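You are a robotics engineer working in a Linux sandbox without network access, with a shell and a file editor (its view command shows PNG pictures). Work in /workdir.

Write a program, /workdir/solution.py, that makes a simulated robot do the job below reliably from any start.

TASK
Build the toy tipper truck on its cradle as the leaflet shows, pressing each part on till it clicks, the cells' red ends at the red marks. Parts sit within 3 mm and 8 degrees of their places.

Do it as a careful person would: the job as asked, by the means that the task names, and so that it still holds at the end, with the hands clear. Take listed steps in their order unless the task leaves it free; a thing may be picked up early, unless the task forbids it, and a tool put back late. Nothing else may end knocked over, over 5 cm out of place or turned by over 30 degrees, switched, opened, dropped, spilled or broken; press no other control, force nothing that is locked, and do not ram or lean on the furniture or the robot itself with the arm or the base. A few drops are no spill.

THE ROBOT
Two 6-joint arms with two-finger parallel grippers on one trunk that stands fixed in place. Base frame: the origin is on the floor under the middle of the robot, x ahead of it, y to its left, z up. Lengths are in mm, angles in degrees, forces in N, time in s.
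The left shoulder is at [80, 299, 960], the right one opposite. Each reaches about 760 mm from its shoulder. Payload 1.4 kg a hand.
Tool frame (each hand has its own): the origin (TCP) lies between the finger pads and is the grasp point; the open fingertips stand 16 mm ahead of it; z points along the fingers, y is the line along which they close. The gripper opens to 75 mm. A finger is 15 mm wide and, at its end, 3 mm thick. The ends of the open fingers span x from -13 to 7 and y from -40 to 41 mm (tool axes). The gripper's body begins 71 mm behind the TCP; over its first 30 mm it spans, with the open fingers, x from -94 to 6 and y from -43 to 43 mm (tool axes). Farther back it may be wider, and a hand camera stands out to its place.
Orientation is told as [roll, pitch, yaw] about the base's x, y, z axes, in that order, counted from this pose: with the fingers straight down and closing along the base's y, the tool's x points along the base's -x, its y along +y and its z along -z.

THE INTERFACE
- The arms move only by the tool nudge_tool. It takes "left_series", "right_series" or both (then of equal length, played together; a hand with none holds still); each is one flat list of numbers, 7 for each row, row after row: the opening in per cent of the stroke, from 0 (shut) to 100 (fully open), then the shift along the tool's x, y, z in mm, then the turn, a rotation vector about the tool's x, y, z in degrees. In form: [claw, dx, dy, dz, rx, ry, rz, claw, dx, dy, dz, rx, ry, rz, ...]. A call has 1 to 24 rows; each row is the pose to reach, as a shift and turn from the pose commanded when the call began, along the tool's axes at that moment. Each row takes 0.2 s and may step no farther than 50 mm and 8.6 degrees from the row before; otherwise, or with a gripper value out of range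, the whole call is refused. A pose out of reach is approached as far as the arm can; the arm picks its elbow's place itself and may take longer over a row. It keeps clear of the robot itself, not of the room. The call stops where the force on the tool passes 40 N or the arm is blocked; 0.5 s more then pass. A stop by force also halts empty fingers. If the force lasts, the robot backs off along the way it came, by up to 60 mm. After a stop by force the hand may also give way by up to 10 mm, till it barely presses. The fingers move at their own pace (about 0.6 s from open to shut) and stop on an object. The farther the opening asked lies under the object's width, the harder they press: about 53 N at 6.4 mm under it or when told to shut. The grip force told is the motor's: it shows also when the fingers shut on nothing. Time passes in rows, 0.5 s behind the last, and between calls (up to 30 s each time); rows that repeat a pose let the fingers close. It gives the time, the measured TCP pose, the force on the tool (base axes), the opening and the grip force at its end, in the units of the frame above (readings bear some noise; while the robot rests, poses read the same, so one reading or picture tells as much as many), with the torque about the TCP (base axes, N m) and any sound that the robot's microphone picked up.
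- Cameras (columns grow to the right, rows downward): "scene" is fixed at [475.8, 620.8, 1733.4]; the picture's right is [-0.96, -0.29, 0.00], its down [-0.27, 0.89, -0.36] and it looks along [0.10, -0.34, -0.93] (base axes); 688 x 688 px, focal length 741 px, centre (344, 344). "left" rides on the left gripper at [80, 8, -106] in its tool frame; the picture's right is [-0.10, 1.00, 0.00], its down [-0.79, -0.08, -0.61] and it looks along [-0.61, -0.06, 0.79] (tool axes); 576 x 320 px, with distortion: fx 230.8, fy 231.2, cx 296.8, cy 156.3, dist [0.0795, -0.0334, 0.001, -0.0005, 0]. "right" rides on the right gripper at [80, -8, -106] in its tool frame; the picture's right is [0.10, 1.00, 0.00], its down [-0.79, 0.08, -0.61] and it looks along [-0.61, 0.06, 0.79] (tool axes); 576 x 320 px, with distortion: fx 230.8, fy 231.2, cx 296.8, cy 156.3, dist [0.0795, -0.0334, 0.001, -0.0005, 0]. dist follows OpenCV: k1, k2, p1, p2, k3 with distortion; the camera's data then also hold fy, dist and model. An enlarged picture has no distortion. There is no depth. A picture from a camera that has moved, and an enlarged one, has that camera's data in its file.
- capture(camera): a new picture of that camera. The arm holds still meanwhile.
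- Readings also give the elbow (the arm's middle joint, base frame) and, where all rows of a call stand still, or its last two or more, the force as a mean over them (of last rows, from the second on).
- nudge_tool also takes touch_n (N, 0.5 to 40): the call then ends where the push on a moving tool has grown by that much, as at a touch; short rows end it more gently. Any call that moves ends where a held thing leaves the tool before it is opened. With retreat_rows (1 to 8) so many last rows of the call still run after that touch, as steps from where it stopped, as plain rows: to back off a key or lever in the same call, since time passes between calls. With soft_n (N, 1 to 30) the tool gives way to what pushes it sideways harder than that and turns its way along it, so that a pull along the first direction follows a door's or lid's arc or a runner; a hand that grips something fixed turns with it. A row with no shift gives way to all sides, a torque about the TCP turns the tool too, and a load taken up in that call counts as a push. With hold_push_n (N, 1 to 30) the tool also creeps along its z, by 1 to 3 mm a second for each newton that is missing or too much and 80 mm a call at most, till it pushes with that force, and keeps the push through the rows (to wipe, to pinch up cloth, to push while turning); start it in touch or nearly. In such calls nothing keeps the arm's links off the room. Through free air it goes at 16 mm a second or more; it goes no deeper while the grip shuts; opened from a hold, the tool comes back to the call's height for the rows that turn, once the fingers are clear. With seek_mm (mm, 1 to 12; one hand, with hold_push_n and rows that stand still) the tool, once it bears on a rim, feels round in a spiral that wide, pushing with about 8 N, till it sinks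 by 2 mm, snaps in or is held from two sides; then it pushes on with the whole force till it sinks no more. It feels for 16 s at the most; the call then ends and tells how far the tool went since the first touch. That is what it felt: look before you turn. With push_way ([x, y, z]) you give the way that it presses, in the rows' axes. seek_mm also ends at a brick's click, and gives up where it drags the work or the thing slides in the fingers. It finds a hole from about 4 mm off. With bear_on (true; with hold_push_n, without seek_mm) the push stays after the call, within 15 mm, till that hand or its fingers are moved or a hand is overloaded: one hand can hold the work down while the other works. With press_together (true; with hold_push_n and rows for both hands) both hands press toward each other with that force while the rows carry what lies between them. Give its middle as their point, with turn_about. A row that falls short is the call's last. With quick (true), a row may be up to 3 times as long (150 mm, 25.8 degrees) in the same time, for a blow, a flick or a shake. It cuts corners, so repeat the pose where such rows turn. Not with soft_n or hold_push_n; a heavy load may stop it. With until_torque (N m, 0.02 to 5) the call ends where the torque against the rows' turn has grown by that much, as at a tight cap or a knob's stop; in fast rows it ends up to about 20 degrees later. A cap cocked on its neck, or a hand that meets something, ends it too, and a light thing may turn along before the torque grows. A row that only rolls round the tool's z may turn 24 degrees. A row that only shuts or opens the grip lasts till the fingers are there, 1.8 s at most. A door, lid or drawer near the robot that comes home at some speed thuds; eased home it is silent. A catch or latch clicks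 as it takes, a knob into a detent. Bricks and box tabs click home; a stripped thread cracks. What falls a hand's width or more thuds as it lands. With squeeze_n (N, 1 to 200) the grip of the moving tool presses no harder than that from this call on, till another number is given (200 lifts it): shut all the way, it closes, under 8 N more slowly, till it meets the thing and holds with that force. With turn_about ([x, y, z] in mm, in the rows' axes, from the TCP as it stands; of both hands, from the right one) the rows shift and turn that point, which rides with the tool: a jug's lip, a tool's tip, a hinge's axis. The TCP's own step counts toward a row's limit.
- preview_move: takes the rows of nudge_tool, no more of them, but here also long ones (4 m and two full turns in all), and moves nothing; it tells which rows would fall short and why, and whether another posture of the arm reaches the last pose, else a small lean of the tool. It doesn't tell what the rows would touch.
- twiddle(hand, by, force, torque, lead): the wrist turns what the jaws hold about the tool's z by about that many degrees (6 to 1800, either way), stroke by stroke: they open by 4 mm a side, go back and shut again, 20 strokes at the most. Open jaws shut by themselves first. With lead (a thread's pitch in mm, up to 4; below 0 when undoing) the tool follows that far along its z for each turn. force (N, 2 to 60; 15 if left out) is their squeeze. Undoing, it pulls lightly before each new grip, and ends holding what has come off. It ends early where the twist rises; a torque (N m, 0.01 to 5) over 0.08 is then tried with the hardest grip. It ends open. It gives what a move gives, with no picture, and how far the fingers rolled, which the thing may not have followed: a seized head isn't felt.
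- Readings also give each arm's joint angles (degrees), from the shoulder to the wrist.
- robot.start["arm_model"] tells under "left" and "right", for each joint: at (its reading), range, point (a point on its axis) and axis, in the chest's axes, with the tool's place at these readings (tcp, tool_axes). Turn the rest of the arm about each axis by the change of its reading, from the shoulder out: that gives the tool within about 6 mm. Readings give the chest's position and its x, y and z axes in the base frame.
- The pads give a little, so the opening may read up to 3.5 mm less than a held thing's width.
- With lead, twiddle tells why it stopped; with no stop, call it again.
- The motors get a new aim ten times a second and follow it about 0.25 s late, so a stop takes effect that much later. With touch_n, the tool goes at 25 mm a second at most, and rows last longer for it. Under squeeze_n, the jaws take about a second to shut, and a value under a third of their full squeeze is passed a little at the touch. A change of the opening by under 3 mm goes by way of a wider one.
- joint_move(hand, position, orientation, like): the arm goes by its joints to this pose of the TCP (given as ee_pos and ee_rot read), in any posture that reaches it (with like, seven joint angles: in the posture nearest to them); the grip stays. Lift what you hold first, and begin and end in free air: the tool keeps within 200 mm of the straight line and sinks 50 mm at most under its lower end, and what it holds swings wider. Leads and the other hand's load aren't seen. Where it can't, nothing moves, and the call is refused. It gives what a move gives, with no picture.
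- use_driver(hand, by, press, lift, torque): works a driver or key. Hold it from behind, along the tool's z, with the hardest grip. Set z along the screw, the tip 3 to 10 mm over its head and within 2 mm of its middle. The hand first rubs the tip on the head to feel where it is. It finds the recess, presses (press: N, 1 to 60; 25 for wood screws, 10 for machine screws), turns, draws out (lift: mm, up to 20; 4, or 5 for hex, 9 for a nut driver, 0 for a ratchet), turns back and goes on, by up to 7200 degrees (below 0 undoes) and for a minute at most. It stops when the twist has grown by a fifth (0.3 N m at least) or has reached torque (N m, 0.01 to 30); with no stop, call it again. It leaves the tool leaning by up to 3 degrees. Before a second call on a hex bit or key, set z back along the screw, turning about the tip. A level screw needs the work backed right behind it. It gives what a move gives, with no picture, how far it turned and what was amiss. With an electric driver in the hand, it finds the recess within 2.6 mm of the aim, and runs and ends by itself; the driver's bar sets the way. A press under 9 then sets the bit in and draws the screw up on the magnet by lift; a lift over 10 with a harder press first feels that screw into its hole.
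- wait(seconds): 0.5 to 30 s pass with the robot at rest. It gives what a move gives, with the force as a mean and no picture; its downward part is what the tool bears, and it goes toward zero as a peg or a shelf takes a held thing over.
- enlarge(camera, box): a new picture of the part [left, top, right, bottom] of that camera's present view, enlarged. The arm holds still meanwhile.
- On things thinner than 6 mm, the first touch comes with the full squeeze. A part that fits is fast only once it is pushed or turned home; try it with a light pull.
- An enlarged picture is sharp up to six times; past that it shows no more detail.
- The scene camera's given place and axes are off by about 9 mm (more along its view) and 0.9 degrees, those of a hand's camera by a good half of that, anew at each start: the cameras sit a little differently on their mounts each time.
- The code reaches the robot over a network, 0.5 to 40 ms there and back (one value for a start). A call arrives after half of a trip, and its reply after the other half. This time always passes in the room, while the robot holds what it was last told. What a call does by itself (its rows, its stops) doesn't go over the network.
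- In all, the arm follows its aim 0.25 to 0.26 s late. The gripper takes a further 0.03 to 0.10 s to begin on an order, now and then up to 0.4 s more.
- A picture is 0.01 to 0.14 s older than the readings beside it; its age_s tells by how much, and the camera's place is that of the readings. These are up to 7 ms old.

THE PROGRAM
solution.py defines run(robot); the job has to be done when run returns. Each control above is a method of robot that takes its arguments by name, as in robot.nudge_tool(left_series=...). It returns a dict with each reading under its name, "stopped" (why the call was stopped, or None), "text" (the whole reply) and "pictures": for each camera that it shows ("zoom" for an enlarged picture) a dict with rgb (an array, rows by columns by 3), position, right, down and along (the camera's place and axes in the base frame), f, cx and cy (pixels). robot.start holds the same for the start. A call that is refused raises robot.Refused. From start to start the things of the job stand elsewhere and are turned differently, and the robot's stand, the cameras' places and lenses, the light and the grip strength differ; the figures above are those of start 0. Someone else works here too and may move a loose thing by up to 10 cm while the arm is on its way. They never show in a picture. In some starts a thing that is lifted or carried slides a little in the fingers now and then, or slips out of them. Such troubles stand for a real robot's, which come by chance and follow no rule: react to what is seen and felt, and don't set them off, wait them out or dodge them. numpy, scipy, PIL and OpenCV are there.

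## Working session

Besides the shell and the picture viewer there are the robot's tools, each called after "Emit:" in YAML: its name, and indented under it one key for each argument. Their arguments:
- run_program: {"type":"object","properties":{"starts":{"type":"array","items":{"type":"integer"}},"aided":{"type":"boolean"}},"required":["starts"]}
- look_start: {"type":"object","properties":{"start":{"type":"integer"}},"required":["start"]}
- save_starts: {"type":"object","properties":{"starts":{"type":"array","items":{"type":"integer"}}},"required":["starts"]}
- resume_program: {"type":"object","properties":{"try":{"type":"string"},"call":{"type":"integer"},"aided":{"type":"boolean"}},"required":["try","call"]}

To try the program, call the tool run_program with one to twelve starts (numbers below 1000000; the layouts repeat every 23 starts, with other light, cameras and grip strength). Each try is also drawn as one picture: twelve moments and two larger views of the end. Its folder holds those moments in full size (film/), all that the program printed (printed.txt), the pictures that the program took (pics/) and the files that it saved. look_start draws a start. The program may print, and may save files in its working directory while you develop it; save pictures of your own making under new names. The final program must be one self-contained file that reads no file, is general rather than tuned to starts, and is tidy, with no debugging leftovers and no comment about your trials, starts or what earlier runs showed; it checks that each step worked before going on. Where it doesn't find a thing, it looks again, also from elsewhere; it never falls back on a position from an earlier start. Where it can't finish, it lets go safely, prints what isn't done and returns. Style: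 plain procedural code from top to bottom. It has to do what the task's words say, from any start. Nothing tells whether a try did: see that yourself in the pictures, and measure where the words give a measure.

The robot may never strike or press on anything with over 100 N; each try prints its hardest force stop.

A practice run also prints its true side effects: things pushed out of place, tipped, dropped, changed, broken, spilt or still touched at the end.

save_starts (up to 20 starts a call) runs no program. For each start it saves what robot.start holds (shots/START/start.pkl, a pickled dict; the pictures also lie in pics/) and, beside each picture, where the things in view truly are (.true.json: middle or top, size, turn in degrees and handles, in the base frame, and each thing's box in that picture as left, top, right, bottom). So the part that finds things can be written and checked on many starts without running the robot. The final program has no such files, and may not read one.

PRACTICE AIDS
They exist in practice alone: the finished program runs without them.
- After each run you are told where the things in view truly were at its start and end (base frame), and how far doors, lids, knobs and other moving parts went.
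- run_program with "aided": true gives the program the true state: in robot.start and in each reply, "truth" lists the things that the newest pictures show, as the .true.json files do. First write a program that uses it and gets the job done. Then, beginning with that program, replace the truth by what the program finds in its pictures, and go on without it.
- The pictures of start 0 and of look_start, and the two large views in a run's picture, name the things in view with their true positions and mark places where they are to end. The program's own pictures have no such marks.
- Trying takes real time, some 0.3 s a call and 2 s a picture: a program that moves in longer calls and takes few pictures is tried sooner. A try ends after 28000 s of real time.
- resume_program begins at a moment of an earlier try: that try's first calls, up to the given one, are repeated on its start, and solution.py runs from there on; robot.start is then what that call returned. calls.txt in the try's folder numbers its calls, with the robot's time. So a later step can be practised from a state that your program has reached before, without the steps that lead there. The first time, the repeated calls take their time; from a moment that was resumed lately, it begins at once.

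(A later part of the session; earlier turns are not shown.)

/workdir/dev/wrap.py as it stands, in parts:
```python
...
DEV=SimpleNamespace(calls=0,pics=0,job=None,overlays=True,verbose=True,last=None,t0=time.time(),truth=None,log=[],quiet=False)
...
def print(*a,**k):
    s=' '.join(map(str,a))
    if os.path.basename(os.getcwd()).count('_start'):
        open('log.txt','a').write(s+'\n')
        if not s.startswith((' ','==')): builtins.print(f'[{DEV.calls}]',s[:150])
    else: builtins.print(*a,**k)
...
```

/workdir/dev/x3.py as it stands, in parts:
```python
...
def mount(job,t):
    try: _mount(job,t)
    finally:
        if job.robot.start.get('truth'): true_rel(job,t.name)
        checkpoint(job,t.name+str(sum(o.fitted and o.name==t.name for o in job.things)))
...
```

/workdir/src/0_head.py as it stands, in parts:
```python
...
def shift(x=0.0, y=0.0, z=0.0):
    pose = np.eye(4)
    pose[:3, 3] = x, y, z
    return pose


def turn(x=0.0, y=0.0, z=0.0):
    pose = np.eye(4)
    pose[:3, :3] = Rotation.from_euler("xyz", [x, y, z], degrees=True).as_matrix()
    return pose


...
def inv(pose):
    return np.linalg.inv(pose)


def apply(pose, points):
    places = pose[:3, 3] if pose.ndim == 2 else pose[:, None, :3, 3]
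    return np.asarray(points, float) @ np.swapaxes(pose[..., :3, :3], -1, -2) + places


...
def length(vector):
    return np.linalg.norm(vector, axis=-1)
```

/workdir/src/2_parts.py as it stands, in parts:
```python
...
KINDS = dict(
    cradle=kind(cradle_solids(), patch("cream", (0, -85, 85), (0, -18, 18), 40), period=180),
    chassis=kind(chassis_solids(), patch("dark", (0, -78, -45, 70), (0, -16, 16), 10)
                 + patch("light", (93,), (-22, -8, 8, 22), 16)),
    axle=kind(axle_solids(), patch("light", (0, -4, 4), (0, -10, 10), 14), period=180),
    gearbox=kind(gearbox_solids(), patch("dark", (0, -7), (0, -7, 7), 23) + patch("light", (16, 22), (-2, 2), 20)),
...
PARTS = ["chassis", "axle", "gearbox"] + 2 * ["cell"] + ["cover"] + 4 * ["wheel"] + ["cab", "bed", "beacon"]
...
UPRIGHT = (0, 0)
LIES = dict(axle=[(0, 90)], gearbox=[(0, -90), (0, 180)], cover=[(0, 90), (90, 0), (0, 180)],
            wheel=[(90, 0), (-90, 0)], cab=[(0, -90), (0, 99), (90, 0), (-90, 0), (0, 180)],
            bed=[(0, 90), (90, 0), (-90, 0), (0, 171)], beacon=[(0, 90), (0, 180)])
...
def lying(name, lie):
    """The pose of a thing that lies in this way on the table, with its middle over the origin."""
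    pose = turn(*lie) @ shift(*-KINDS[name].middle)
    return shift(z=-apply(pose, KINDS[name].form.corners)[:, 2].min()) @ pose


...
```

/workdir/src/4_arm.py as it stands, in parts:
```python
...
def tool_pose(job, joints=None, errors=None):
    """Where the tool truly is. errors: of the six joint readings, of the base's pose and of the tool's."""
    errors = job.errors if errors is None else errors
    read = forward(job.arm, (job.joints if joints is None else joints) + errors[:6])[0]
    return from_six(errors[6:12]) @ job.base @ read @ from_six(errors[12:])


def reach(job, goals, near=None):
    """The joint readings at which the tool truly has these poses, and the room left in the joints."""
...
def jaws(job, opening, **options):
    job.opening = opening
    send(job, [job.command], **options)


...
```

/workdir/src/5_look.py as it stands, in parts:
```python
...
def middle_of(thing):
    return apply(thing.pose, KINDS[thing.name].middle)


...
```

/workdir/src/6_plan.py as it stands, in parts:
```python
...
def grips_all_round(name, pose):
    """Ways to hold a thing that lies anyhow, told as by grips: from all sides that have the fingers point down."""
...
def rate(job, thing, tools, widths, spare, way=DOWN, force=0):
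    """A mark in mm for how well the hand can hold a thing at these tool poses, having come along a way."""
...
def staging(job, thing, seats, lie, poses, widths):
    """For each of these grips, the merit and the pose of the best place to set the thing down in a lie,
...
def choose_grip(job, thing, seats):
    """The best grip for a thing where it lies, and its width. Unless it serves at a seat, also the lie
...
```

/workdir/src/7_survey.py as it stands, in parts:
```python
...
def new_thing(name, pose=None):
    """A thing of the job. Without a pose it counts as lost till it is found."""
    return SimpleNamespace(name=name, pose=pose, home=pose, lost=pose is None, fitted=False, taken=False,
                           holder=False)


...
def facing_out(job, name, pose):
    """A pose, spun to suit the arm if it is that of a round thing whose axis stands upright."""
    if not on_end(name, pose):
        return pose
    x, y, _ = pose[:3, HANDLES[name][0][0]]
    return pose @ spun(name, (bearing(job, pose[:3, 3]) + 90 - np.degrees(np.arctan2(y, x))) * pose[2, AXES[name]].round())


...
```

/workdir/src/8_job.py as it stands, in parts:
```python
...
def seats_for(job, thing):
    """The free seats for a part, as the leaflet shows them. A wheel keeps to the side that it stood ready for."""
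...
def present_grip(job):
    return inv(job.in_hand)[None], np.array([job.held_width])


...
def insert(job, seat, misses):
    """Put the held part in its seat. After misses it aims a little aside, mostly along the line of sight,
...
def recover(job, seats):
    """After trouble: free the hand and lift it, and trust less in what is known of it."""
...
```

```bash
cd /workdir && cat dev/x3.py dev/wrap.py dev/r.py dev/w1.py build.py lg.sh m.sh dev/ed.py; ls
```

```text
def traced(name,after):
    f=globals()[name]
    def g(job,*a,**k):
        n=DEV.calls;t=time.time();r=f(job,*a,**k);s=after(job,r,DEV.calls-n,*a)
        if s: print(f' {name}[{DEV.calls}]',s,f'{time.time()-t:.0f}s' if time.time()-t>8 else '')
        return r
    globals()[name]=g
def gdesc(G):
    z=G[:3,2];y=G[:3,1];az=np.degrees(np.arctan2(-y[0],y[1]));return f'N {apply(G,[6.5,0,16])} az {az:.0f} tilt {np.degrees(np.arctan2(z[0]*np.cos(np.radians(az))+z[1]*np.sin(np.radians(az)),-z[2])):.0f}'
traced('choose_grip',lambda job,r,n,t,s:f'{t.name} at {middle_of(t)} h {heading(t.pose):.0f} up {t.pose[2,:3]}: '+(gdesc(r[0]) if lie_of(t)==UPRIGHT else 'W '+gdesc(t.pose@r[0]))+f' lie {r[2]}')
traced('grasp',lambda job,r,n,t,G,w,s:f'{r} width {job.width} '+(f'in hand {to_six(job.in_hand@G)} q {job.joints}' if r else ''))
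traced('draw_near',lambda job,r,n:'done')
traced('set_down',lambda job,r,n,s,l:f'{l} tool {gdesc(tool_pose(job))}')
traced('offer',lambda job,r,n,s,a:f'{n} calls aside {a} miss {gap(r[0],tool_pose(job))} q {job.joints}')
traced('press',lambda job,r,n,g,l,f:DEV.verbose and f'F {np.array(f)} off {-gap(g,tool_pose(job))} read {job.force}')
traced("press_home",lambda job,r,n,s,g,l:f'clicked {job.clicked} read {job.force}')
traced('how_far_out',lambda job,r,n,s:f'{r:.1f}')
traced('poke',lambda job,r,n,s:f'clicked {job.clicked}')
traced('review',lambda job,r,n,t:f'lost {t.lost} off {min((gap(t.pose,seat_pose(s)) for s in seats_for(job,t)),key=length)}')
traced('go_in',lambda job,r,n,s,g,l:f'off {-gap(g,tool_pose(job))[:3]}')
traced('seek_near',lambda job,r,n,t,p,rad,s:f'round {p} r {rad} lost {t.lost} at {middle_of(t)} up {t.pose[2,:3]} h {heading(t.pose):.0f}')
def true_rel(job,name):
    DEV.calls+=1;T=[(true_pose(t),t['tilt']) for t in job.robot.r.capture(camera='scene').get('truth',[]) if t['name'].split()[-1] in KINDS]
    c=[(p,k) for (n,p),k in T if n=='chassis']
    if c: print('  TRUE chassis',to_six(c[0][0])[[0,1,2,5]],c[0][1],[(n,str(to_six(inv(c[0][0])@p)[[0,1,2,5]]),k) for (n,p),k in T if n==name and p[2,3]>35])
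_mount=mount
def mount(job,t):
    try: _mount(job,t)
    finally:
        if job.robot.start.get('truth'): true_rel(job,t.name)
        checkpoint(job,t.name+str(sum(o.fitted and o.name==t.name for o in job.things)))
def part(job,n,k=0): return [t for t in job.things if t.name==n][k]
_bw=best_way_round
def best_way_round(view,name,pose,spread):
    r=_bw(view,name,pose,spread);print(f' spot {name} {r[0]:.2f} {r[1][:2,3]} h {heading(r[1]):.0f}');return r
_run=run
_ready=get_ready
def get_ready(job): _ready(job);checkpoint(job,'ready')
def resume(robot,path):
    job=restore(robot,path);take_readings(job,robot.start)
    try: build_truck(job)
    except Trouble as e: print(e)
    leave(job)

def whats_true(job,name):
    if not job.robot.start.get('truth'): return []
    DEV.calls+=1;T=[t for t in job.robot.r.capture(camera='scene').get('truth',[])+(DEV.truth or []) if t['name'].endswith(name)]
    return sorted({(tuple(apply(inv(WB0),t['centre']).round().tolist()),round(wrap(t['yaw']+135)),t['tilt']) for t in T})
_seek=seek
def seek(job,t,seats):
    _seek(job,t,seats);print('  TRUE',[w for w in whats_true(job,t.name) if all(length(middle_of(o)-w[0])>9 for o in others(job,t) if o.name==t.name)])
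    checkpoint(job,f'seek{DEV.calls}')
_sf=spot_fallen
def spot_fallen(job,view,thing,area,seats,count):
    t=time.time();r=job.robot;job.robot=None;view.maps={}
    pickle.dump((job,view,thing,area,seats,count,DEV.truth),open(f'sf{DEV.calls:04d}.pkl','wb'));job.robot=r
    DEV.quiet=True;R=_sf(job,view,thing,area,seats,count);DEV.quiet=False
    print(f' spot_fallen[{DEV.calls}]',*[f'{s:.2f} {apply(p,KINDS[thing.name].middle).round()} up {p[2,:3]} |' for s,p in R[:2]],f'{time.time()-t:.0f}s');return R
import pickle,time,os,copy
np.set_printoptions(suppress=True,precision=1,linewidth=220)
WB0=shift(601,175.8,748)@turn(z=-135)
DEV=SimpleNamespace(calls=0,pics=0,job=None,overlays=True,verbose=True,last=None,t0=time.time(),truth=None,log=[],quiet=False)
import builtins
def print(*a,**k):
    s=' '.join(map(str,a))
    if os.path.basename(os.getcwd()).count('_start'):
        open('log.txt','a').write(s+'\n')
        if not s.startswith((' ','==')): builtins.print(f'[{DEV.calls}]',s[:150])
    else: builtins.print(*a,**k)
class Proxy:
    def __init__(s,r): s.r=r;s.start=r.start;s.Refused=r.Refused
    def __getattr__(s,n):
        def f(**k):
            DEV.calls+=1;o=getattr(s.r,n)(**k)
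            if 'truth' in o: DEV.truth=o['truth']
            t=[l for l in o['text'].split('\n') if not l.startswith(('left_','right_','clock','chest','left joints','right joints','truth','stops so far'))]
            if n not in('enlarge','capture') and (t or o['stopped']): print(f'  [{DEV.calls}]',(' | '.join(t) or o['stopped'])[:400])
            return o
        return f
def overlay(view,items,name,gamma=.7):
    im=(255*(view.rgb/255.)**gamma).astype(np.uint8)
    for form,pose in items:
        p,a=visible_edges(form,pose,view)
        if len(p)<5: continue
        px,an=image_edges(view,apply(pose,p),a@pose[:3,:3].T);n,m,ap=match_edges(view,px,an)
        for q,ok in zip(px,(abs(m)<1)&(ap<2.5)):
            x,y=int(q[0]),int(q[1]);im[y:y+2,x:x+2]=(0,255,0) if ok else (255,0,255)
    cv2.putText(im,name,(4,14),0,.5,(255,255,0),1);cv2.imwrite(name.split()[0]+'.jpg',im[...,::-1])
_fit=fit
def fit(sights,pose,spread,pivot=None):
    import sys
    t=time.time();r=_fit(sights,pose,spread,pivot);who=sys._getframe(1).f_code.co_name
    if who not in('detect_upright','<listcomp>','best_way_round') and not DEV.quiet:
        DEV.pics+=1;d=gap(r.pose@inv(pose)@(pose if pivot is None else pivot),pose if pivot is None else pivot)
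        if DEV.verbose: print(f'  o{DEV.pics:03d} {who} share {r.share:.2f} n {r.count} d {d} {time.time()-t:.1f}s')
        if DEV.overlays: overlay(sights[-1][1],[(sights[-1][0],r.pose)],f'o{DEV.pics:03d} {who} {r.share:.2f}')
    return r
def true_pose(t):
    n=t['name'].split()[-1];K=KINDS[n]
    p=shift(*apply(inv(WB0),t['centre']))@turn(z=t['yaw']+135)@shift(*-(K.low+K.high)/2)
    return n,p
def show_truth(job,*names):
    DEV.calls+=1;T=job.robot.r.capture(camera='scene').get('truth',[])
    for t in T:
        if t['name'].split()[-1] not in KINDS: continue
        n,p=true_pose(t)
        if n in names: print('  TRUE',n,p[:3,3],wrap(t['yaw']+135),'tilt',t['tilt'])
def snap(job,name,pt=None,w=115):
    c=job.robot.start['pictures']['scene'];d=apply(WB0,tool_pose(job)[:3,3] if pt is None else pt)-c['position']
    x,y=c['cx']+c['f']*(d@c['right'])/(d@c['along']),c['cy']+c['f']*(d@c['down'])/(d@c['along'])
    cv2.imwrite(name+'.jpg',job.robot.enlarge(camera='scene',box=[int(x-w/2),int(y-w/2),int(x+w/2),int(y+w/2)])['pictures']['zoom']['rgb'][...,::-1])
def checkpoint(job,name):
    r=job.robot;job.robot=None;pickle.dump((job,r.start,DEV.calls,DEV.pics),open(f'ck_{name}.pkl','wb'));job.robot=r
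    print(f'== CK {name} call {DEV.calls} clock {job.reply["clock"]} real {time.time()-DEV.t0:.0f}')
def restore(robot,path):
    job,start,DEV.calls,DEV.pics=pickle.load(open('/workdir/runs/'+path,'rb'));job.robot=Proxy(robot);job.robot.start=start
    return job
def aided_things(T):
    out=[SimpleNamespace(name='cradle',pose=np.eye(4),fitted=True)]
    for t in T:
        if t['name'].split()[-1] not in KINDS: continue
        n,p=true_pose(t);p[2,3]=KINDS[n].rest;out.append(SimpleNamespace(name=n,pose=p,fitted=False))
    return out
def run(robot): _run(Proxy(robot))
def truth_miss(job,seat):
    T=[true_pose(t) for t in DEV.truth if t['name'].split()[-1] in KINDS]
    c=[p for n,p in T if n=='chassis'];w=[p for n,p in T if n==job.held.name]
    if not c or not w: return 'no truth'
    s=c[0]@shift(*seat.place);w=min(w,key=lambda p:length((p-s)[:3,3]))
    return (inv(s)@w)[:3,3]
def est_miss(job,seat): return (inv(seat.on.pose@shift(*seat.place))@tool_pose(job)@job.in_hand)[:3,3]
def peek(job):
    DEV.calls+=1;DEV.truth=job.robot.r.enlarge(camera='left',box=[100,20,500,242])['truth']
def run(robot):
    job=restore(robot,'031_start5/ck_wheel3.pkl');take_readings(job,robot.start)
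    thing=[t for t in job.things if t.name=='wheel' and not t.fitted][0];seats=seats_for(job,'wheel')
    for _ in range(3):
        grip,width,final=choose_grip(job,thing,seats)
        if grasp(job,thing,grip,width,50): break
    follow(job,[raised(job,job.joints,25)]);look_at_held(job)
    seat=seats[rate_seats(job,thing,seats,*present_grip(job))[:,0].argmax()]
    start,lead=offer(job,seat,np.array([0,6.,0]))
    checkpoint(job,'hover')
    print('  offer est',est_miss(job,seat),'true',truth_miss(job,seat))
    goal=shift(y=-7)@start
    for k in range(6):
        lead=settle(job,start,seat.way,.8,3.5);peek(job)
        print('  A start est',est_miss(job,seat),'true',truth_miss(job,seat))
        go_in(job,start,goal,lead);peek(job)
        print('  A in    est',est_miss(job,seat),'true',truth_miss(job,seat))
    path = line(job, shift(*-seat.way * 12) @ goal, goal, job.joints, 7)
    motion = path[-1] - path[0];print('  motion',motion,'lead',lead)
    sense = np.where(abs(motion) > 0.1, np.sign(motion), 1)
    run_up = path[0] - sense * (2.4 * STICKING - abs(motion)).clip(0)
    for k in range(6):
        lead=settle(job,start,seat.way,.8,3.5)
        e=est_miss(job,seat)
        send(job, np.vstack([path[0], run_up, run_up, path[0], path]) + lead);peek(job)
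        print('  B start',e,'in est',est_miss(job,seat),'true',truth_miss(job,seat))
    for k in range(5):
        send(job, np.vstack([path[0], run_up, run_up, path[0], path]) + lead);peek(job)
        print('  C in est',est_miss(job,seat),'true',truth_miss(job,seat))
import sys,glob
src=''.join(open(f).read() for f in sorted(glob.glob('/workdir/src/*.py')))
if len(sys.argv)>1:
    src+='\n\n'+open('/workdir/dev/wrap.py').read()+'\n'
    for a in sys.argv[1:]: src+=(open(a).read() if a.endswith('.py') else a)+'\n'
open('/workdir/solution.py','w').write(src.rstrip()+'\n')
compile(src,'s','exec')
#!/bin/bash
# lg.sh RUN [from-pattern] [lines] : log without fit lines ; V=1 keeps them
f=/workdir/runs/$1/log.txt
if [ -n "$V" ]; then c="cat"; else c="grep -v ^..o[0-9]"; fi
if [ -n "$2" ]; then $c $f | grep -A${3:-40} -m1 -e "$2" | cut -c1-190; else $c $f | cut -c1-190; fi
#!/bin/bash
# m.sh RUN cols scale files...
r=$1;c=$2;s=$3;shift 3;fs=();for f in "$@"; do fs+=($(ls /workdir/runs/$r/$f*)); done
python3 /workdir/mont.py /workdir/v/a.png $c $s "${fs[@]}"
import re
def sub(f,a,b,n=1):
    f='/workdir/src/'+f;s=open(f).read();assert a in s,(f,a);open(f,'w').write(s.replace(a,b) if n==0 else s.replace(a,b,n))
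def fn(f,name,new):
    f='/workdir/src/'+f;s=open(f).read();i=s.index('def '+name+'(');j=re.search(r'\n\n\n|\n*\Z',s[i:]).start()+i
    open(f,'w').write(s[:i]+new.strip('\n')+s[j:])
build.py
dev
lg.sh
m.sh
mont.py
pics
runs
shots
solution.py
src
start0
v
```

```bash
cd /workdir && ls runs | tail -8; ls runs/031_start1 | grep -v '^o[0-9]' | head -40; ls dev; cat > dev/sm.py <<'E'
import sys,pickle,time,subprocess
sys.path.insert(0,'/workdir')
src=''.join(open(f).read() for f in sorted(__import__('glob').glob('/workdir/src/*.py')))
exec(src)
np.set_printoptions(suppress=True,precision=1,linewidth=200)
def load(p):
    job,start,_,_=pickle.load(open('/workdir/runs/'+p,'rb'))
    for t in job.things: t.holder=KINDS[t.name].rest>0 if not hasattr(t,'holder') else t.holder
    return job
def gdesc(G):
    z=G[:3,2];y=G[:3,1];az=np.degrees(np.arctan2(-y[0],y[1]));return f'N {apply(G,[6.5,0,16])} az {az:.0f} tilt {np.degrees(np.arctan2(z[0]*np.cos(np.radians(az))+z[1]*np.sin(np.radians(az)),-z[2])):.0f} yz {y[2]:.2f}'
E
cat > /tmp/t1.py <<'E'
exec(open('/workdir/dev/sm.py').read())
order=['ready','chassis1','axle1','gearbox1','cell1','cell2','cover1','wheel1','wheel2','wheel3','wheel4','cab1','bed1']
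for ck,name in zip(order,PARTS):
    job=load(f'031_start5/ck_{ck}.pkl')
    t=min([t for t in job.things if t.name==name and not t.fitted],key=lambda t:t.pose[:2,3]@[.1,1])
    seats=seats_for(job,t);t0=time.time()
    g,w,lie=choose_grip(job,t,seats)
    print(name,len(seats),gdesc(g),w,lie,f'{time.time()-t0:.1f}s')
E
python3 /tmp/t1.py
```

```text
030_start28
030_start8
030_start9
031_start1
031_start3
031_start5
031_start9
032_start5
calls.txt
ck_axle1.pkl
ck_cell1.pkl
ck_cell2.pkl
ck_chassis1.pkl
ck_cover1.pkl
ck_gearbox1.pkl
ck_ready.pkl
ck_wheel1.pkl
film
film.png
log.txt
pics
printed.txt
solution.py
P.json
b1.py
b2.py
b3.py
ba.py
base0.py
cal0.py
cams0.pkl
d1.py
d2.py
dd.py
e1.py
e1x.py
e2.py
e3.py
ed.py
f.pkl
geo.py
h0.pkl
h0.py
h1.pkl
h1.py
h10.pkl
h2.pkl
h2.py
h3.py
h4.py
h4a.txt
h4b.txt
h5.py
h6.py
j.pkl
j0.py
j1.py
j2.py
j3.py
j_old.pkl
kin0.py
lay.pkl
models.py
o1.py
o1.txt
o2.py
o3.py
pm.py
r.py
r1.py
sh.py
t1.py
w1.py
wrap.py
x1.py
x2.py
x3.py
chassis 1 N [50. -0.  8.] az 180 tilt 26 yz 0.00 54 None 0.2s
axle 2 N [-6.   0.   8.5] az -0 tilt 28 yz 0.00 30 None 0.3s
gearbox 1 N [-6.   0.  12.5] az -0 tilt 20 yz 0.00 26 (0, 0) 2.2s
cell 2 N [ 5.  -0.  -3.5] az 180 tilt 24 yz 0.00 14 None 0.4s
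cell 1 N [-5.   0.  -3.5] az -0 tilt 16 yz 0.00 14 (0, 0) 2.3s
cover 2 N [ 6. -0.  9.] az 180 tilt 34 yz 0.00 54 None 0.4s
wheel 8 N [-0. -4. -5.] az 90 tilt 32 yz 0.00 44 None 2.2s
wheel 7 N [-0. -4. -5.] az 90 tilt 36 yz 0.00 44 None 2.0s
wheel 6 N [-0. -4. -5.] az 90 tilt 28 yz 0.00 44 (0, 0) 6.1s
wheel 3 N [-0. -4. -5.] az 90 tilt 28 yz 0.00 44 (0, 0) 3.4s
cab 1 N [ 4. -0. 30.] az 180 tilt 38 yz 0.00 52 None 0.2s
bed 1 N [59.5 -6.  33. ] az 90 tilt 54 yz 0.00 3 (0, 0) 2.2s
beacon 1 N [-3.  0.  4.] az -0 tilt 52 yz 0.00 16 None 0.4s
```

```bash
cd /workdir && cat > /tmp/t2.py <<'E'
exec(open('/workdir/dev/sm.py').read())
order=['ready','chassis1','axle1','gearbox1','cell1','cell2','cover1','wheel1','wheel2','wheel3','wheel4','cab1','bed1']
rng=np.random.default_rng(1)
for ck,name in zip(order,PARTS):
  if ck in('cell1','wheel1','wheel2','wheel3'): continue
  for lie0 in [UPRIGHT]+LIES.get(name,[]):
    job=load(f'031_start5/ck_{ck}.pkl')
    t=min([t for t in job.things if t.name==name and not t.fitted],key=lambda t:t.pose[:2,3]@[.1,1])
    t.taken=True
    xy=(rng.uniform(-80,80),rng.choice([-1,1])*(rng.uniform(45,60)+length(KINDS[name].high-KINDS[name].low)/3))
    t.pose=facing_out(job,name,shift(*xy)@turn(z=rng.uniform(0,360))@lying(name,lie0))
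    seats=seats_for(job,t);t0=time.time();out=[]
    try:
      for k in range(5):
        g,w,lie=choose_grip(job,t,seats)
        out.append(f'{gdesc(t.pose@g)[-28:]} w{w} ->{lie}')
        if lie is None: break
        job.held=t;job.in_hand=inv(g);job.held_width=w
        m,p=staging(job,t,seats,lie,*present_grip(job));t.pose=p[0];job.held=None;out.append(f'({m[0]:.1f})')
    except Trouble as e: out.append(str(e))
    print(name,lie0,np.array(xy),f'{time.time()-t0:.0f}s',' '.join(out),flush=True)
E
timeout 560 python3 /tmp/t2.py
```

```text
chassis (0, 0) [  1.9 113.1] 1s the hand can't get at the chassis
axle (0, 0) [-30.1  78. ] 1s the hand can't get at the axle
axle (0, 90) [-14.5  72.1] 7s   5.8] az 91 tilt 45 yz 0.00 w30 ->(0, 90) (5.5)   4.7] az 60 tilt 54 yz 0.00 w30 ->(0, 0) (5.0)   8.5] az 48 tilt 28 yz 0.00 w30 ->None
gearbox (0, 0) [ 6.1 81.2] 1s the hand can't get at the gearbox
gearbox (0, -90) [-31.5 -78.3] 4s  6.2] az 145 tilt 54 yz 0.00 w26 ->(0, 0) (6.6)  12.5] az 60 tilt 44 yz 0.00 w26 ->None
gearbox (0, 180) [-47.4 -80.2] 11s  12.7] az 90 tilt 48 yz 0.00 w26 ->(0, 180) (7.0) . ] az -144 tilt -39 yz 0.00 w26 ->(0, -90) (6.9) 7] az -168 tilt -36 yz -0.00 w26 ->(0, 0) (6.6) 12.5] az 180 tilt 44 yz 0.00 w26 ->None
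cell (0, 0) [-35.1 -77.6] 0s  3.5] az 166 tilt 24 yz 0.00 w14 ->None
cover (0, 0) [ 36.  -80.3] 0s  9. ] az 100 tilt 34 yz 0.00 w54 ->None
cover (0, 90) [-54.3 -80. ] 8s 2.5] az -138 tilt 15 yz 0.00 w54 ->(0, 90) (7.0) 20.8] az 180 tilt 54 yz 0.00 w54 ->(0, 0) (6.6)  9. ] az 180 tilt 34 yz 0.00 w54 ->None
cover (90, 0) [19.8 83.9] 0s the hand can't get at the cover
cover (0, 180) [ 66.8 -80.1] 8s   1.3] az 75 tilt 39 yz 0.00 w58 ->(90, 0) (7.0) 8.8] az -150 tilt 54 yz 0.00 w58 ->(0, 0) (6.8)  9. ] az 120 tilt 34 yz 0.00 w54 ->None
wheel (0, 0) [-70. -76.] 5s 7. ] az -143 tilt 28 yz 0.00 w44 ->(0, 0) (4.9) 7. ] az -138 tilt 32 yz 0.00 w44 ->None
wheel (90, 0) [14.9 79. ] 1s the hand can't get at the wheel
wheel (-90, 0) [  1.7 -77.7] 6s  2.8] az 127 tilt 45 yz 0.00 w44 ->(0, 0) (4.9)  17. ] az 78 tilt 32 yz 0.00 w44 ->None
cab (0, 0) [ 51.1 -86.8] 3s  30. ] az 69 tilt 34 yz 0.00 w52 ->(0, 0) (7.0) 0. ] az -144 tilt 34 yz 0.00 w52 ->None
cab (0, -90) [48.4 77.9] 0s the hand can't get at the cab
cab (0, 99) [56.8 88.1] 0s the hand can't get at the cab
cab (90, 0) [-36.2  75.1] 0s the hand can't get at the cab
cab (-90, 0) [ 35.2 -79.2] 7s 3. ] az 167 tilt 54 yz -0.00 w47 ->(-90, 0) (7.2) 4] az -150 tilt -39 yz -0.00 w47 ->(0, 0) (7.0) 30. ] az 180 tilt 34 yz 0.00 w52 ->None
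cab (0, 180) [22.3 87.1] 1s the hand can't get at the cab
bed (0, 0) [ -55.9 -105. ] 4s  5.8] az 152 tilt 30 yz 0.00 w58 ->(0, 0) (6.5) 7.4] az -132 tilt 42 yz 0.00 w58 ->None
bed (0, 90) [ 14.3 -91.9] 4s  32.8] az 62 tilt 51 yz 0.00 w58 ->(0, 0) (6.5) 7.4] az -156 tilt 42 yz 0.00 w58 ->None
bed (90, 0) [ 67.1 104.8] 0s the hand can't get at the bed
bed (-90, 0) [-40.7 103.1] 0s the hand can't get at the bed
bed (0, 171) [  53.  -103.9] 11s  19.9] az 59 tilt 42 yz 0.00 w58 ->(0, 171) (7.2) 0. ] az -132 tilt 39 yz 0.00 w58 ->(0, 90) (7.1)  32.8] az 48 tilt 51 yz 0.00 w58 ->(0, 0) (6.5) 7.4] az -156 tilt 42 yz 0.00 w58 ->None
beacon (0, 0) [-20. -59.] 0s   4. ] az 82 tilt 32 yz 0.00 w16 ->None
beacon (0, 90) [-51.4  54.3] 0s the hand can't get at the beacon
beacon (0, 180) [-12.6 -55.8] 11s 7] az -114 tilt -15 yz -0.00 w16 ->(0, 180) (5.8) 3.1] az -180 tilt 51 yz 0.00 w16 ->(0, 90) (5.2) 2.4] az -168 tilt 51 yz 0.00 w16 ->(0, 0) (6.6)   4. ] az 30 tilt 28 yz 0.00 w16 ->None
```

View /workdir/start0/pics/000_scene.png

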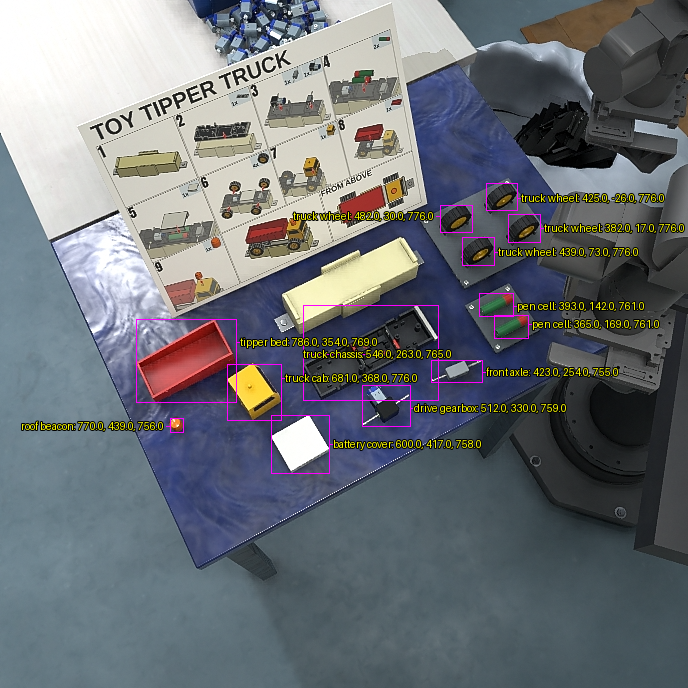

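```bash
cd /workdir && ls shots; python3 - <<'E'
import json,glob,numpy as np
c,s=np.cos(np.radians(135)),np.sin(np.radians(135))
for st in range(0,12):
    f=glob.glob(f'/workdir/shots/{st}/pics/*scene*.true.json')
    if not f: continue
    T=json.load(open(f[0]));T=T if isinstance(T,list) else T.get('things',T)
    for t in T:
        if 'leaf' in t['name'] or 'cradle' in t['name'] and st==0:
            d=np.array(t.get('centre'))-[601,175.8,748];print(st,t['name'],round(c*d[0]-s*d[1]),round(s*d[0]+c*d[1]),round(d[2]),t['size'],t['yaw']+135,t.get('tilt'))
E
```

```text
0
1
10
11
2
23
24
25
26
27
28
29
3
30
31
32
33
34
4
46
47
48
49
5
50
51
52
53
6
7
8
9
```

```bash
cd /workdir && ls shots/0 shots/0/pics; python3 - <<'E'
import json,glob,numpy as np
J=json.load(open('/workdir/start0/pics/000_scene.json'));print(J)
c,s=np.cos(np.radians(135)),np.sin(np.radians(135))
def W(p): d=np.array(p)-[601,175.8,748];return np.array([c*d[0]-s*d[1],s*d[0]+c*d[1],d[2]]).round()
def bp(u,v,z):
    d=np.array(J['along'])+np.array(J['right'])*(u-J['cx'])/J['f']+np.array(J['down'])*(v-J['cy'])/J['f'];p=np.array(J['position']);return W(p+d*(748+z-p[2])/d[2])
for u,v,z in((172,318,0),(427,208,0),(283,323,2),(418,250,40)): print(bp(u,v,z))
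for z in (200,230,260): print(z,bp(77,125,z),bp(391,3,z))
for f in sorted(glob.glob('/workdir/shots/*/*/*scene*.true.json'))[:3]:
    T=json.load(open(f));print(f,[(t['name'],W(t['centre']),t['size'],t['yaw'],t['tilt']) for t in (T if isinstance(T,list) else T['things']) if 'truck' not in t['name']][:20])
E
```

```text
shots/0:
pics
start.pkl

shots/0/pics:
000_left.json
000_left.png
000_left.true.json
000_right.json
000_right.png
000_right.true.json
000_scene.json
000_scene.png
000_scene.true.json
{'position': [475.8, 620.8, 1733.4], 'right': [-0.9568, -0.2907, 0.0], 'down': [-0.2713, 0.8927, -0.3597], 'along': [0.1046, -0.3442, -0.9331], 'f': 741.0, 'cx': 344.0, 'cy': 344.0, 'age_s': 0.027}
[-247.   84.    0.]
[170.  69.   0.]
[-110.    1.    2.]
[108.  -4.  40.]
200 [-244.  291.  200.] [211. 279. 200.]
230 [-243.  264.  230.] [195. 252. 230.]
260 [-242.  238.  260.] [178. 226. 260.]
/workdir/shots/0/pics/000_scene.true.json [('drive gearbox', array([ -46., -172.,   11.]), [49.0, 58.0, 23.0], -40.0, 0), ('front axle', array([  71., -181.,    7.]), [16.0, 58.0, 14.0], -51.0, 0), ('pen cell', array([ 172., -162.,   13.]), [50.0, 14.0, 14.0], -135.0, 2), ('pen cell', array([ 171., -123.,   13.]), [50.0, 14.0, 14.0], -135.0, 2), ('battery cover', array([-170., -171.,   10.]), [58.0, 54.0, 20.0], -133.0, 0), ('roof beacon', array([-306.,  -67.,    8.]), [16.0, 16.0, 17.0], -136.0, 0), ('tipper bed', array([-257.,    5.,   21.]), [122.0, 58.0, 42.0], -135.0, 0)]
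/workdir/shots/1/pics/000_scene.true.json [('drive gearbox', array([ -50., -187.,   11.]), [49.0, 58.0, 23.0], -53.0, 0), ('front axle', array([  83., -172.,    7.]), [16.0, 58.0, 14.0], -37.0, 0), ('pen cell', array([ 178., -161.,   13.]), [50.0, 14.0, 14.0], -135.0, 13), ('pen cell', array([ 171., -123.,   13.]), [50.0, 14.0, 14.0], -135.0, 2), ('battery cover', array([-134., -197.,   10.]), [58.0, 54.0, 20.0], -126.0, 0), ('roof beacon', array([-285.,  -60.,    8.]), [16.0, 16.0, 17.0], -170.0, 0), ('tipper bed', array([-212.,    6.,   21.]), [122.0, 58.0, 42.0], -133.0, 0)]
/workdir/shots/10/pics/000_scene.true.json [('drive gearbox', array([ -35., -188.,   11.]), [49.0, 58.0, 23.0], -35.0, 0), ('front axle', array([  76., -191.,    7.]), [16.0, 58.0, 14.0], -60.0, 0), ('pen cell', array([ 172., -162.,   13.]), [50.0, 14.0, 14.0], -135.0, 2), ('pen cell', array([ 171., -123.,   13.]), [50.0, 14.0, 14.0], -135.0, 2), ('battery cover', array([-212., -171.,   10.]), [58.0, 54.0, 20.0], -140.0, 0), ('roof beacon', array([-271.,  -77.,    8.]), [16.0, 16.0, 17.0], -107.0, 0), ('tipper bed', array([-209.,   14.,   21.]), [122.0, 58.0, 42.0], -141.0, 0)]
```

```bash
cd /workdir && cat > dev/f1.py <<'E'
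import traceback
START=int(os.path.basename(os.getcwd()).split('_start')[-1]) if '_start' in os.getcwd() else -1
PLAN=PLANS.get(START,{})
DEV.dropped=set()
def force_drop(job,where):
    t=job.held
    if t and PLAN.get('drop',{}).get(t.name)==where and id(t) not in DEV.dropped:
        DEV.dropped.add(id(t));print(f'FORCED DROP {t.name} {where} at',middle_of(new_thing(t.name,tool_pose(job)@job.in_hand)))
        job.robot.nudge_tool(left_series=[min(100,(job.width+9)/.75),0,0,0,0,0,0]*2);jaws(job,0)
_offer=offer
def offer(job,seat,aside):
    r=_offer(job,seat,aside);force_drop(job,'seat');return r
_approach=approach
def approach(job,goal,offset):
    force_drop(job,'lift');_approach(job,goal,offset);force_drop(job,'above')
def build_truck(job):
    for name in PLAN.get('parts',PARTS):
        loose = [thing for thing in job.things if thing.name == name and not thing.fitted and not getattr(thing,'skip',0)]
        t=min(loose, key=lambda thing: np.inf if thing.lost else thing.pose[:2, 3] @ [0.1, 1])
        try: mount(job,t)
        except Exception as e:
            print('FAILED',name,repr(e));t.skip=1
            if not isinstance(e,Trouble): print(' '+traceback.format_exc())
            if not PLAN and isinstance(e,Trouble): raise
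            job.held=None;job.clicked=False
            with suppress(Trouble): recover(job,[])
E
cat > dev/plans.py <<'E'
PLANS={26:dict(parts=['chassis','axle','gearbox','cell','cell','cover','cab','bed','beacon'],drop=dict(axle='above',gearbox='seat',cell='above',cover='above',cab='above',bed='above',beacon='seat')),
       28:dict(parts=['chassis','axle','gearbox']+4*['wheel'],drop=dict(wheel='seat',axle='lift',chassis='above'))}
E
python3 build.py dev/x3.py dev/plans.py dev/f1.py dev/r.py; cat > /tmp/t3.py <<'E'
exec(open('/workdir/dev/sm.py').read())
for name,ck,lies,xys in (('wheel','wheel2',[(90,0),(0,0)],[(60,52),(-62,52),(-100,50)]),('beacon','bed1',[(0,90),(0,0)],[(60,60),(0,50),(-20,65)]),('cell','gearbox1',[(0,0)],[(10,55),(50,45)])):
 for lie0 in lies:
  for xy in xys:
    job=load(f'031_start5/ck_{ck}.pkl')
    t=min([t for t in job.things if t.name==name and not t.fitted],key=lambda t:t.pose[:2,3]@[.1,1])
    t.taken=True
    t.pose=facing_out(job,name,shift(*xy)@turn(z=10)@lying(name,lie0))
    seats=seats_for(job,t);t0=time.time();out=[]
    poses, widths, demerits = grips_all_round(t.name, t.pose)
    here = rate(job, None, t.pose @ poses, widths, 12);k=here.argmax()
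    print(name,lie0,xy,f'{here.max():.1f}',gdesc(t.pose@poses[k]),widths[k],reach(job,t.pose@poses[k]))
E
python3 /tmp/t3.py
```

```text
wheel (90, 0) (60, 52) -1.5 N [59.4 46.5  4.6] az 84 tilt 24 yz -0.00 44 (array([ 19.5,  68.4,  46.6,  42.7,  77.1, -31.4]), array(25.7))
wheel (90, 0) (-62, 52) -4.6 N [-61.7  47.3   3.6] az 94 tilt 36 yz -0.00 44 (array([  7.5,  78.1,  31. ,  38.2,  70.5, -30.2]), array(10.1))
wheel (90, 0) (-100, 50) -2.1 N [-97.3  46.5   3.3] az 127 tilt 39 yz -0.00 44 (array([ 8.1, 74.8, 40. , 24.6, 89.4, -2. ]), array(19.1))
wheel (0, 0) (60, 52) -1.0 N [60.7 48.2 14.8] az 100 tilt 24 yz 0.00 44 (array([ 20.4,  65.7,  50. ,  39.5,  83.4, -15.6]), array(29.1))
wheel (0, 0) (-62, 52) -1.2 N [-61.2  47.4  17.3] az 100 tilt 36 yz 0.00 44 (array([  8.1,  73.8,  36.8,  35. ,  73.9, -24.5]), array(15.9))
wheel (0, 0) (-100, 50) -1.6 N [-99.3  46.   16.9] az 100 tilt 42 yz 0.00 44 (array([  4.1,  76.2,  34.8,  30. ,  69.2, -26.1]), array(13.9))
beacon (0, 90) (60, 60) -99.0 N [59.3 59.9 -0.1] az 10 tilt 54 yz 0.00 16 (array([   9.5,   36.8,  120.5,  367.4,   35.4, -131.2]), array(-99.))
beacon (0, 90) (0, 50) -99.0 N [-0.7 49.9 -0.1] az 10 tilt 54 yz 0.00 16 (array([   4.4,   46.7,   94.7,  399. ,   37.1, -140.3]), array(-99.))
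beacon (0, 90) (-20, 65) -99.0 N [-20.7  64.9  -0.1] az 10 tilt 54 yz 0.00 16 (array([   3.6,   48.7,   91.8,  400. ,   35.7, -141.1]), array(-99.))
beacon (0, 0) (60, 60) -5.9 N [59.5 55.7  0. ] az 84 tilt 21 yz 0.00 16 (array([ 20.3,  79.4,  24.9,  55.8,  79. , -31.6]), array(2.6))
beacon (0, 0) (0, 50) -4.8 N [ 2.7 45.2  3.4] az 119 tilt 24 yz 0.00 16 (array([15.7, 75.8, 32.3, 46.1, 89.6, -2.2]), array(10.))
beacon (0, 0) (-20, 65) -6.3 N [-20.   60.8   1.9] az 90 tilt 42 yz 0.00 16 (array([ 10.1,  65.9,  58.8,  17. ,  67.4, -29.3]), array(36.5))
cell (0, 0) (10, 55) -99.0 N [10.2 55.  -1.2] az 10 tilt 54 yz 0.00 14 (array([   5.7,   47.8,   92.6,  400.1,   36.9, -138.8]), array(-99.))
cell (0, 0) (50, 45) -99.0 N [50.2 45.  -1.2] az 10 tilt 54 yz 0.00 14 (array([   8. ,   36.3,  121.9,  367.7,   36.3, -133.3]), array(-99.))
```

Emit:
run_program:
  starts: [1,9,26,28]
  aided: true

```text
start 1: the program ran to its end; ended at 1070 s after 551 calls; force stops 0; side effects: none; picture: runs/033_start1/film.png
truly, at the start (base frame, mm): truck chassis middle [530.0, 240.0, 765.0], turned -133.0 degrees; drive gearbox middle [504.0, 343.0, 759.0], turned -53.0 degrees; front axle middle [421.0, 239.0, 755.0], turned -37.0 degrees; truck wheel middle [439.0, 73.0, 776.0], turned -135.0 degrees; truck wheel middle [382.0, 17.0, 776.0], turned -135.0 degrees; truck wheel middle [482.0, 30.0, 776.0], turned -135.0 degrees; truck wheel middle [425.0, -26.0, 776.0], turned -135.0 degrees; pen cell middle [361.0, 164.0, 761.0], turned -135.0 degrees; pen cell middle [393.0, 142.0, 761.0], turned -135.0 degrees; battery cover middle [556.0, 410.0, 758.0], turned -126.0 degrees; truck cab middle [684.0, 372.0, 776.0], turned -135.0 degrees; roof beacon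 middle [760.0, 420.0, 756.0], turned -170.0 degrees; tipper bed middle [755.0, 322.0, 769.0], turned -133.0 degrees
truly, at the end (base frame, mm): truck chassis middle [599.0, 175.0, 805.0], turned -135.0 degrees; drive gearbox middle [637.0, 213.0, 803.0], turned -134.0 degrees; front axle middle [559.0, 134.0, 798.0], turned 45.0 degrees; truck wheel middle [618.0, 247.0, 798.0], turned -134.0 degrees; truck wheel middle [492.0, 197.0, 756.0], turned -119.0 degrees; truck wheel middle [482.0, 30.0, 776.0], turned -135.0 degrees; truck wheel middle [425.0, -26.0, 776.0], turned -135.0 degrees; pen cell middle [586.0, 177.0, 805.0], turned -135.0 degrees; pen cell middle [602.0, 162.0, 804.0], turned 46.0 degrees; battery cover middle [594.0, 170.0, 805.0], turned -134.0 degrees; truck cab middle [684.0, 372.0, 776.0], turned -135.0 degrees; roof beacon middle [760.0, 420.0, 756.0], turned -170.0 degrees; tipper bed middle [755.0, 322.0, 769.0], turned -133.0 degrees
[55] chassis: the chassis left the fingers
[362] wheel: the wheel left the fingers
[381] wheel: the wheel was moved
[388] wheel: the wheel isn't where it was
[406] wheel: the wheel was moved
[423] wheel: the wheel isn't where it was
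[449] wheel: the wheel was moved
[463] wheel: the wheel was moved
[477] wheel: the wheel was moved
[492] wheel: the wheel was moved
[505] wheel: the wheel was moved
[515] wheel: the wheel isn't where it was
[526] wheel: the hand can't get at the wheel
[529] wheel: the hand can't get at the wheel
[532] wheel: the hand can't get at the wheel
[535] wheel: the hand can't get at the wheel
[538] wheel: the hand can't get at the wheel
[541] wheel: the hand can't get at the wheel
[544] wheel: the hand can't get at the wheel
[547] wheel: the hand can't get at the wheel
[548] FAILED wheel Trouble("the wheel can't be fitted")
[548] the wheel can't be fitted
[551] Not fitted: wheel, wheel, wheel, cab, bed, beacon

start 9: the program ran to its end; ended at 1470 s after 750 calls; force stops 0; side effects: none; picture: runs/033_start9/film.png
truly, at the start (base frame, mm): truck chassis middle [527.0, 223.0, 765.0], turned -137.0 degrees; drive gearbox middle [537.0, 350.0, 759.0], turned -53.0 degrees; front axle middle [466.0, 267.0, 755.0], turned -64.0 degrees; truck wheel middle [439.0, 73.0, 776.0], turned -135.0 degrees; truck wheel middle [382.0, 17.0, 776.0], turned -135.0 degrees; truck wheel middle [482.0, 30.0, 776.0], turned -135.0 degrees; truck wheel middle [425.0, -26.0, 776.0], turned -135.0 degrees; pen cell middle [365.0, 169.0, 761.0], turned -135.0 degrees; pen cell middle [393.0, 142.0, 761.0], turned -135.0 degrees; battery cover middle [586.0, 426.0, 758.0], turned -115.0 degrees; truck cab middle [689.0, 367.0, 776.0], turned -136.0 degrees; roof beacon middle [728.0, 463.0, 756.0], turned -125.0 degrees; tipper bed middle [793.0, 332.0, 769.0], turned -122.0 degrees
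truly, at the end (base frame, mm): truck chassis middle [599.0, 175.0, 805.0], turned -136.0 degrees; drive gearbox middle [637.0, 212.0, 803.0], turned -136.0 degrees; front axle middle [558.0, 135.0, 798.0], turned 44.0 degrees; truck wheel middle [619.0, 247.0, 798.0], turned -136.0 degrees; truck wheel middle [532.0, 162.0, 798.0], turned -136.0 degrees; truck wheel middle [584.0, 108.0, 798.0], turned -136.0 degrees; truck wheel middle [671.0, 194.0, 798.0], turned -136.0 degrees; pen cell middle [585.0, 178.0, 805.0], turned -136.0 degrees; pen cell middle [601.0, 162.0, 804.0], turned 45.0 degrees; battery cover middle [593.0, 170.0, 805.0], turned -136.0 degrees; truck cab middle [554.0, 131.0, 834.0], turned -135.0 degrees; roof beacon middle [557.0, 134.0, 865.0], turned -150.0 degrees; tipper bed middle [622.0, 198.0, 837.0], turned -136.0 degrees
[44] chassis: the chassis isn't where it was
[140] chassis: the chassis isn't where it was
[178] chassis: the chassis isn't where it was
[750] The truck is built.

start 26: the program ran to its end; ended at 1755 s after 761 calls; force stops 0; side effects: none; picture: runs/033_start26/film.png
truly, at the start (base frame, mm): truck chassis middle [533.0, 218.0, 765.0], turned -127.0 degrees; drive gearbox middle [502.0, 314.0, 759.0], turned -44.0 degrees; front axle middle [433.0, 262.0, 755.0], turned -44.0 degrees; truck wheel middle [439.0, 73.0, 776.0], turned -135.0 degrees; truck wheel middle [382.0, 17.0, 776.0], turned -135.0 degrees; truck wheel middle [482.0, 30.0, 776.0], turned -135.0 degrees; truck wheel middle [425.0, -26.0, 776.0], turned -135.0 degrees; pen cell middle [365.0, 169.0, 761.0], turned -135.0 degrees; pen cell middle [393.0, 142.0, 761.0], turned -135.0 degrees; battery cover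 middle [586.0, 386.0, 758.0], turned -135.0 degrees; truck cab middle [662.0, 348.0, 776.0], turned -130.0 degrees; roof beacon middle [718.0, 400.0, 756.0], turned -116.0 degrees; tipper bed middle [773.0, 337.0, 769.0], turned -137.0 degrees
truly, at the end (base frame, mm): truck chassis middle [599.0, 174.0, 805.0], turned -135.0 degrees; drive gearbox middle [636.0, 213.0, 804.0], turned -134.0 degrees; front axle middle [559.0, 134.0, 798.0], turned 45.0 degrees; truck wheel middle [438.0, 74.0, 776.0], turned -135.0 degrees; truck wheel middle [382.0, 17.0, 776.0], turned -135.0 degrees; truck wheel middle [482.0, 30.0, 776.0], turned -135.0 degrees; truck wheel middle [425.0, -26.0, 776.0], turned -135.0 degrees; pen cell middle [586.0, 177.0, 805.0], turned -136.0 degrees; pen cell middle [601.0, 162.0, 804.0], turned 45.0 degrees; battery cover middle [594.0, 169.0, 805.0], turned -134.0 degrees; truck cab middle [555.0, 130.0, 834.0], turned -135.0 degrees; roof beacon middle [558.0, 133.0, 865.0], turned 68.0 degrees; tipper bed middle [622.0, 198.0, 837.0], turned -135.0 degrees
[120] FORCED DROP axle above at [66.4 -3.1 74.3]
[122] axle: the axle left the fingers
[161] gearbox: the gearbox isn't where it was
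[220] FORCED DROP gearbox seat at [-49.9   0.   69.9]
[222] gearbox: the gearbox left the fingers
[356] FAILED gearbox Trouble("the gearbox can't be found")
[373] FORCED DROP cell above at [ 11.6 -10.6  81.7]
[375] cell: the cell left the fingers
  return _methods._mean(a, axis=axis, dtype=dtype,
  ret = ret.dtype.type(ret / rcount)
[431] FORCED DROP cell above at [ 179.3 -166.7   31.5]
[433] cell: the cell left the fingers
[490] FORCED DROP cover above at [12.7 -0.  83.1]
[492] cover: the cover left the fingers
[529] FORCED DROP cab above at [ 65.6   1.7 110.6]
[531] cab: the cab left the fingers
[572] FORCED DROP bed above at [  68.6 -183.9   32.2]
[645] FORCED DROP beacon seat at [ 63.    0.8 128.2]
[647] beacon: the beacon left the fingers
[761] Not fitted: gearbox, wheel, wheel, wheel, wheel

start 28: the program ran to its end; ended at 2886 s after 1206 calls; force stops 0; side effects: none; picture: runs/033_start28/film.png
truly, at the start (base frame, mm): truck chassis middle [529.0, 231.0, 765.0], turned -129.0 degrees; drive gearbox middle [513.0, 371.0, 759.0], turned -44.0 degrees; front axle middle [428.0, 276.0, 755.0], turned -33.0 degrees; truck wheel middle [439.0, 73.0, 776.0], turned -135.0 degrees; truck wheel middle [382.0, 17.0, 776.0], turned -135.0 degrees; truck wheel middle [482.0, 30.0, 776.0], turned -135.0 degrees; truck wheel middle [425.0, -26.0, 776.0], turned -135.0 degrees; pen cell middle [365.0, 169.0, 761.0], turned -135.0 degrees; pen cell middle [393.0, 142.0, 761.0], turned -135.0 degrees; battery cover middle [630.0, 397.0, 758.0], turned -138.0 degrees; truck cab middle [675.0, 333.0, 776.0], turned -147.0 degrees; roof beacon middle [747.0, 430.0, 756.0], turned -171.0 degrees; tipper bed middle [759.0, 298.0, 769.0],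 turned -134.0 degrees
truly, at the end (base frame, mm): truck chassis middle [599.0, 175.0, 805.0], turned -136.0 degrees; drive gearbox middle [637.0, 212.0, 803.0], turned -136.0 degrees; front axle middle [558.0, 135.0, 798.0], turned 44.0 degrees; truck wheel middle [606.0, 247.0, 770.0], turned -149.0 degrees; truck wheel middle [532.0, 162.0, 798.0], turned -135.0 degrees; truck wheel middle [589.0, 104.0, 770.0], turned -143.0 degrees; truck wheel middle [609.0, 75.0, 769.0], turned -146.0 degrees; pen cell middle [365.0, 169.0, 761.0], turned -135.0 degrees; pen cell middle [393.0, 142.0, 761.0], turned -135.0 degrees; battery cover middle [630.0, 397.0, 758.0], turned -138.0 degrees; truck cab middle [675.0, 333.0, 776.0], turned -147.0 degrees; roof beacon middle [747.0, 430.0, 756.0], turned -171.0 degrees; tipper bed middle [759.0, 298.0, 769.0], turned -134.0 degrees
el: the hand can't get at the wheel
[450] wheel: the hand can't get at the wheel
[453] wheel: the hand can't get at the wheel
[456] wheel: the hand can't get at the wheel
[459] wheel: the hand can't get at the wheel
[462] wheel: the hand can't get at the wheel
[465] wheel: the hand can't get at the wheel
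[468] wheel: the hand can't get at the wheel
[469] FAILED wheel Trouble("the wheel can't be fitted")
[519] FORCED DROP wheel seat at [-74.1 -46.2  64.2]
[525] wheel: the wheel doesn't show in the fingers
[532] wheel: the wheel doesn't show in the fingers
[538] wheel: the wheel doesn't show in the fingers
[556] wheel: the wheel isn't where it was
[688] FORCED DROP wheel seat at [57.7 49.1 49.9]
[690] wheel: the wheel left the fingers
[708] wheel: the wheel isn't where it was
[728] wheel: the wheel isn't where it was
[748] wheel: the wheel isn't where it was
[768] wheel: the wheel isn't where it was
[786] wheel: the wheel isn't where it was
[803] wheel: the hand can't get at the wheel
[806] wheel: the hand can't get at the wheel
[809] wheel: the hand can't get at the wheel
[812] wheel: the hand can't get at the wheel
[815] wheel: the hand can't get at the wheel
[818] wheel: the hand can't get at the wheel
[821] wheel: the hand can't get at the wheel
[824] wheel: the hand can't get at the wheel
[827] wheel: the hand can't get at the wheel
[830] wheel: the hand can't get at the wheel
[833] wheel: the hand can't get at the wheel
[836] wheel: the hand can't get at the wheel
[839] wheel: the hand can't get at the wheel
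[842] wheel: the hand can't get at the wheel
[846] FAILED wheel Trouble("the wheel can't be fitted")
[874] FORCED DROP wheel seat at [58.7 52.1 49.6]
[876] wheel: the wheel left the fingers
[898] wheel: the wheel isn't where it was
[920] wheel: the wheel isn't where it was
[942] wheel: the wheel isn't where it was
[964] wheel: the wheel isn't where it was
[986] wheel: the wheel isn't where it was
[1008] wheel: the wheel isn't where it was
[1029] wheel: the wheel isn't where it was
[1051] wheel: the wheel isn't where it was
[1066] wheel: the wheel isn't where it was
[1087] wheel: the wheel isn't where it was
[1109] wheel: the wheel isn't where it was
[1130] wheel: the wheel isn't where it was
[1151] wheel: the wheel isn't where it was
[1178] wheel: the wheel isn't where it was
[1199] wheel: the wheel isn't where it was
[1200] FAILED wheel Trouble("the wheel can't be found")
[1206] Not fitted: cell, cell, cover, wheel, wheel, wheel, cab, bed, beacon
```

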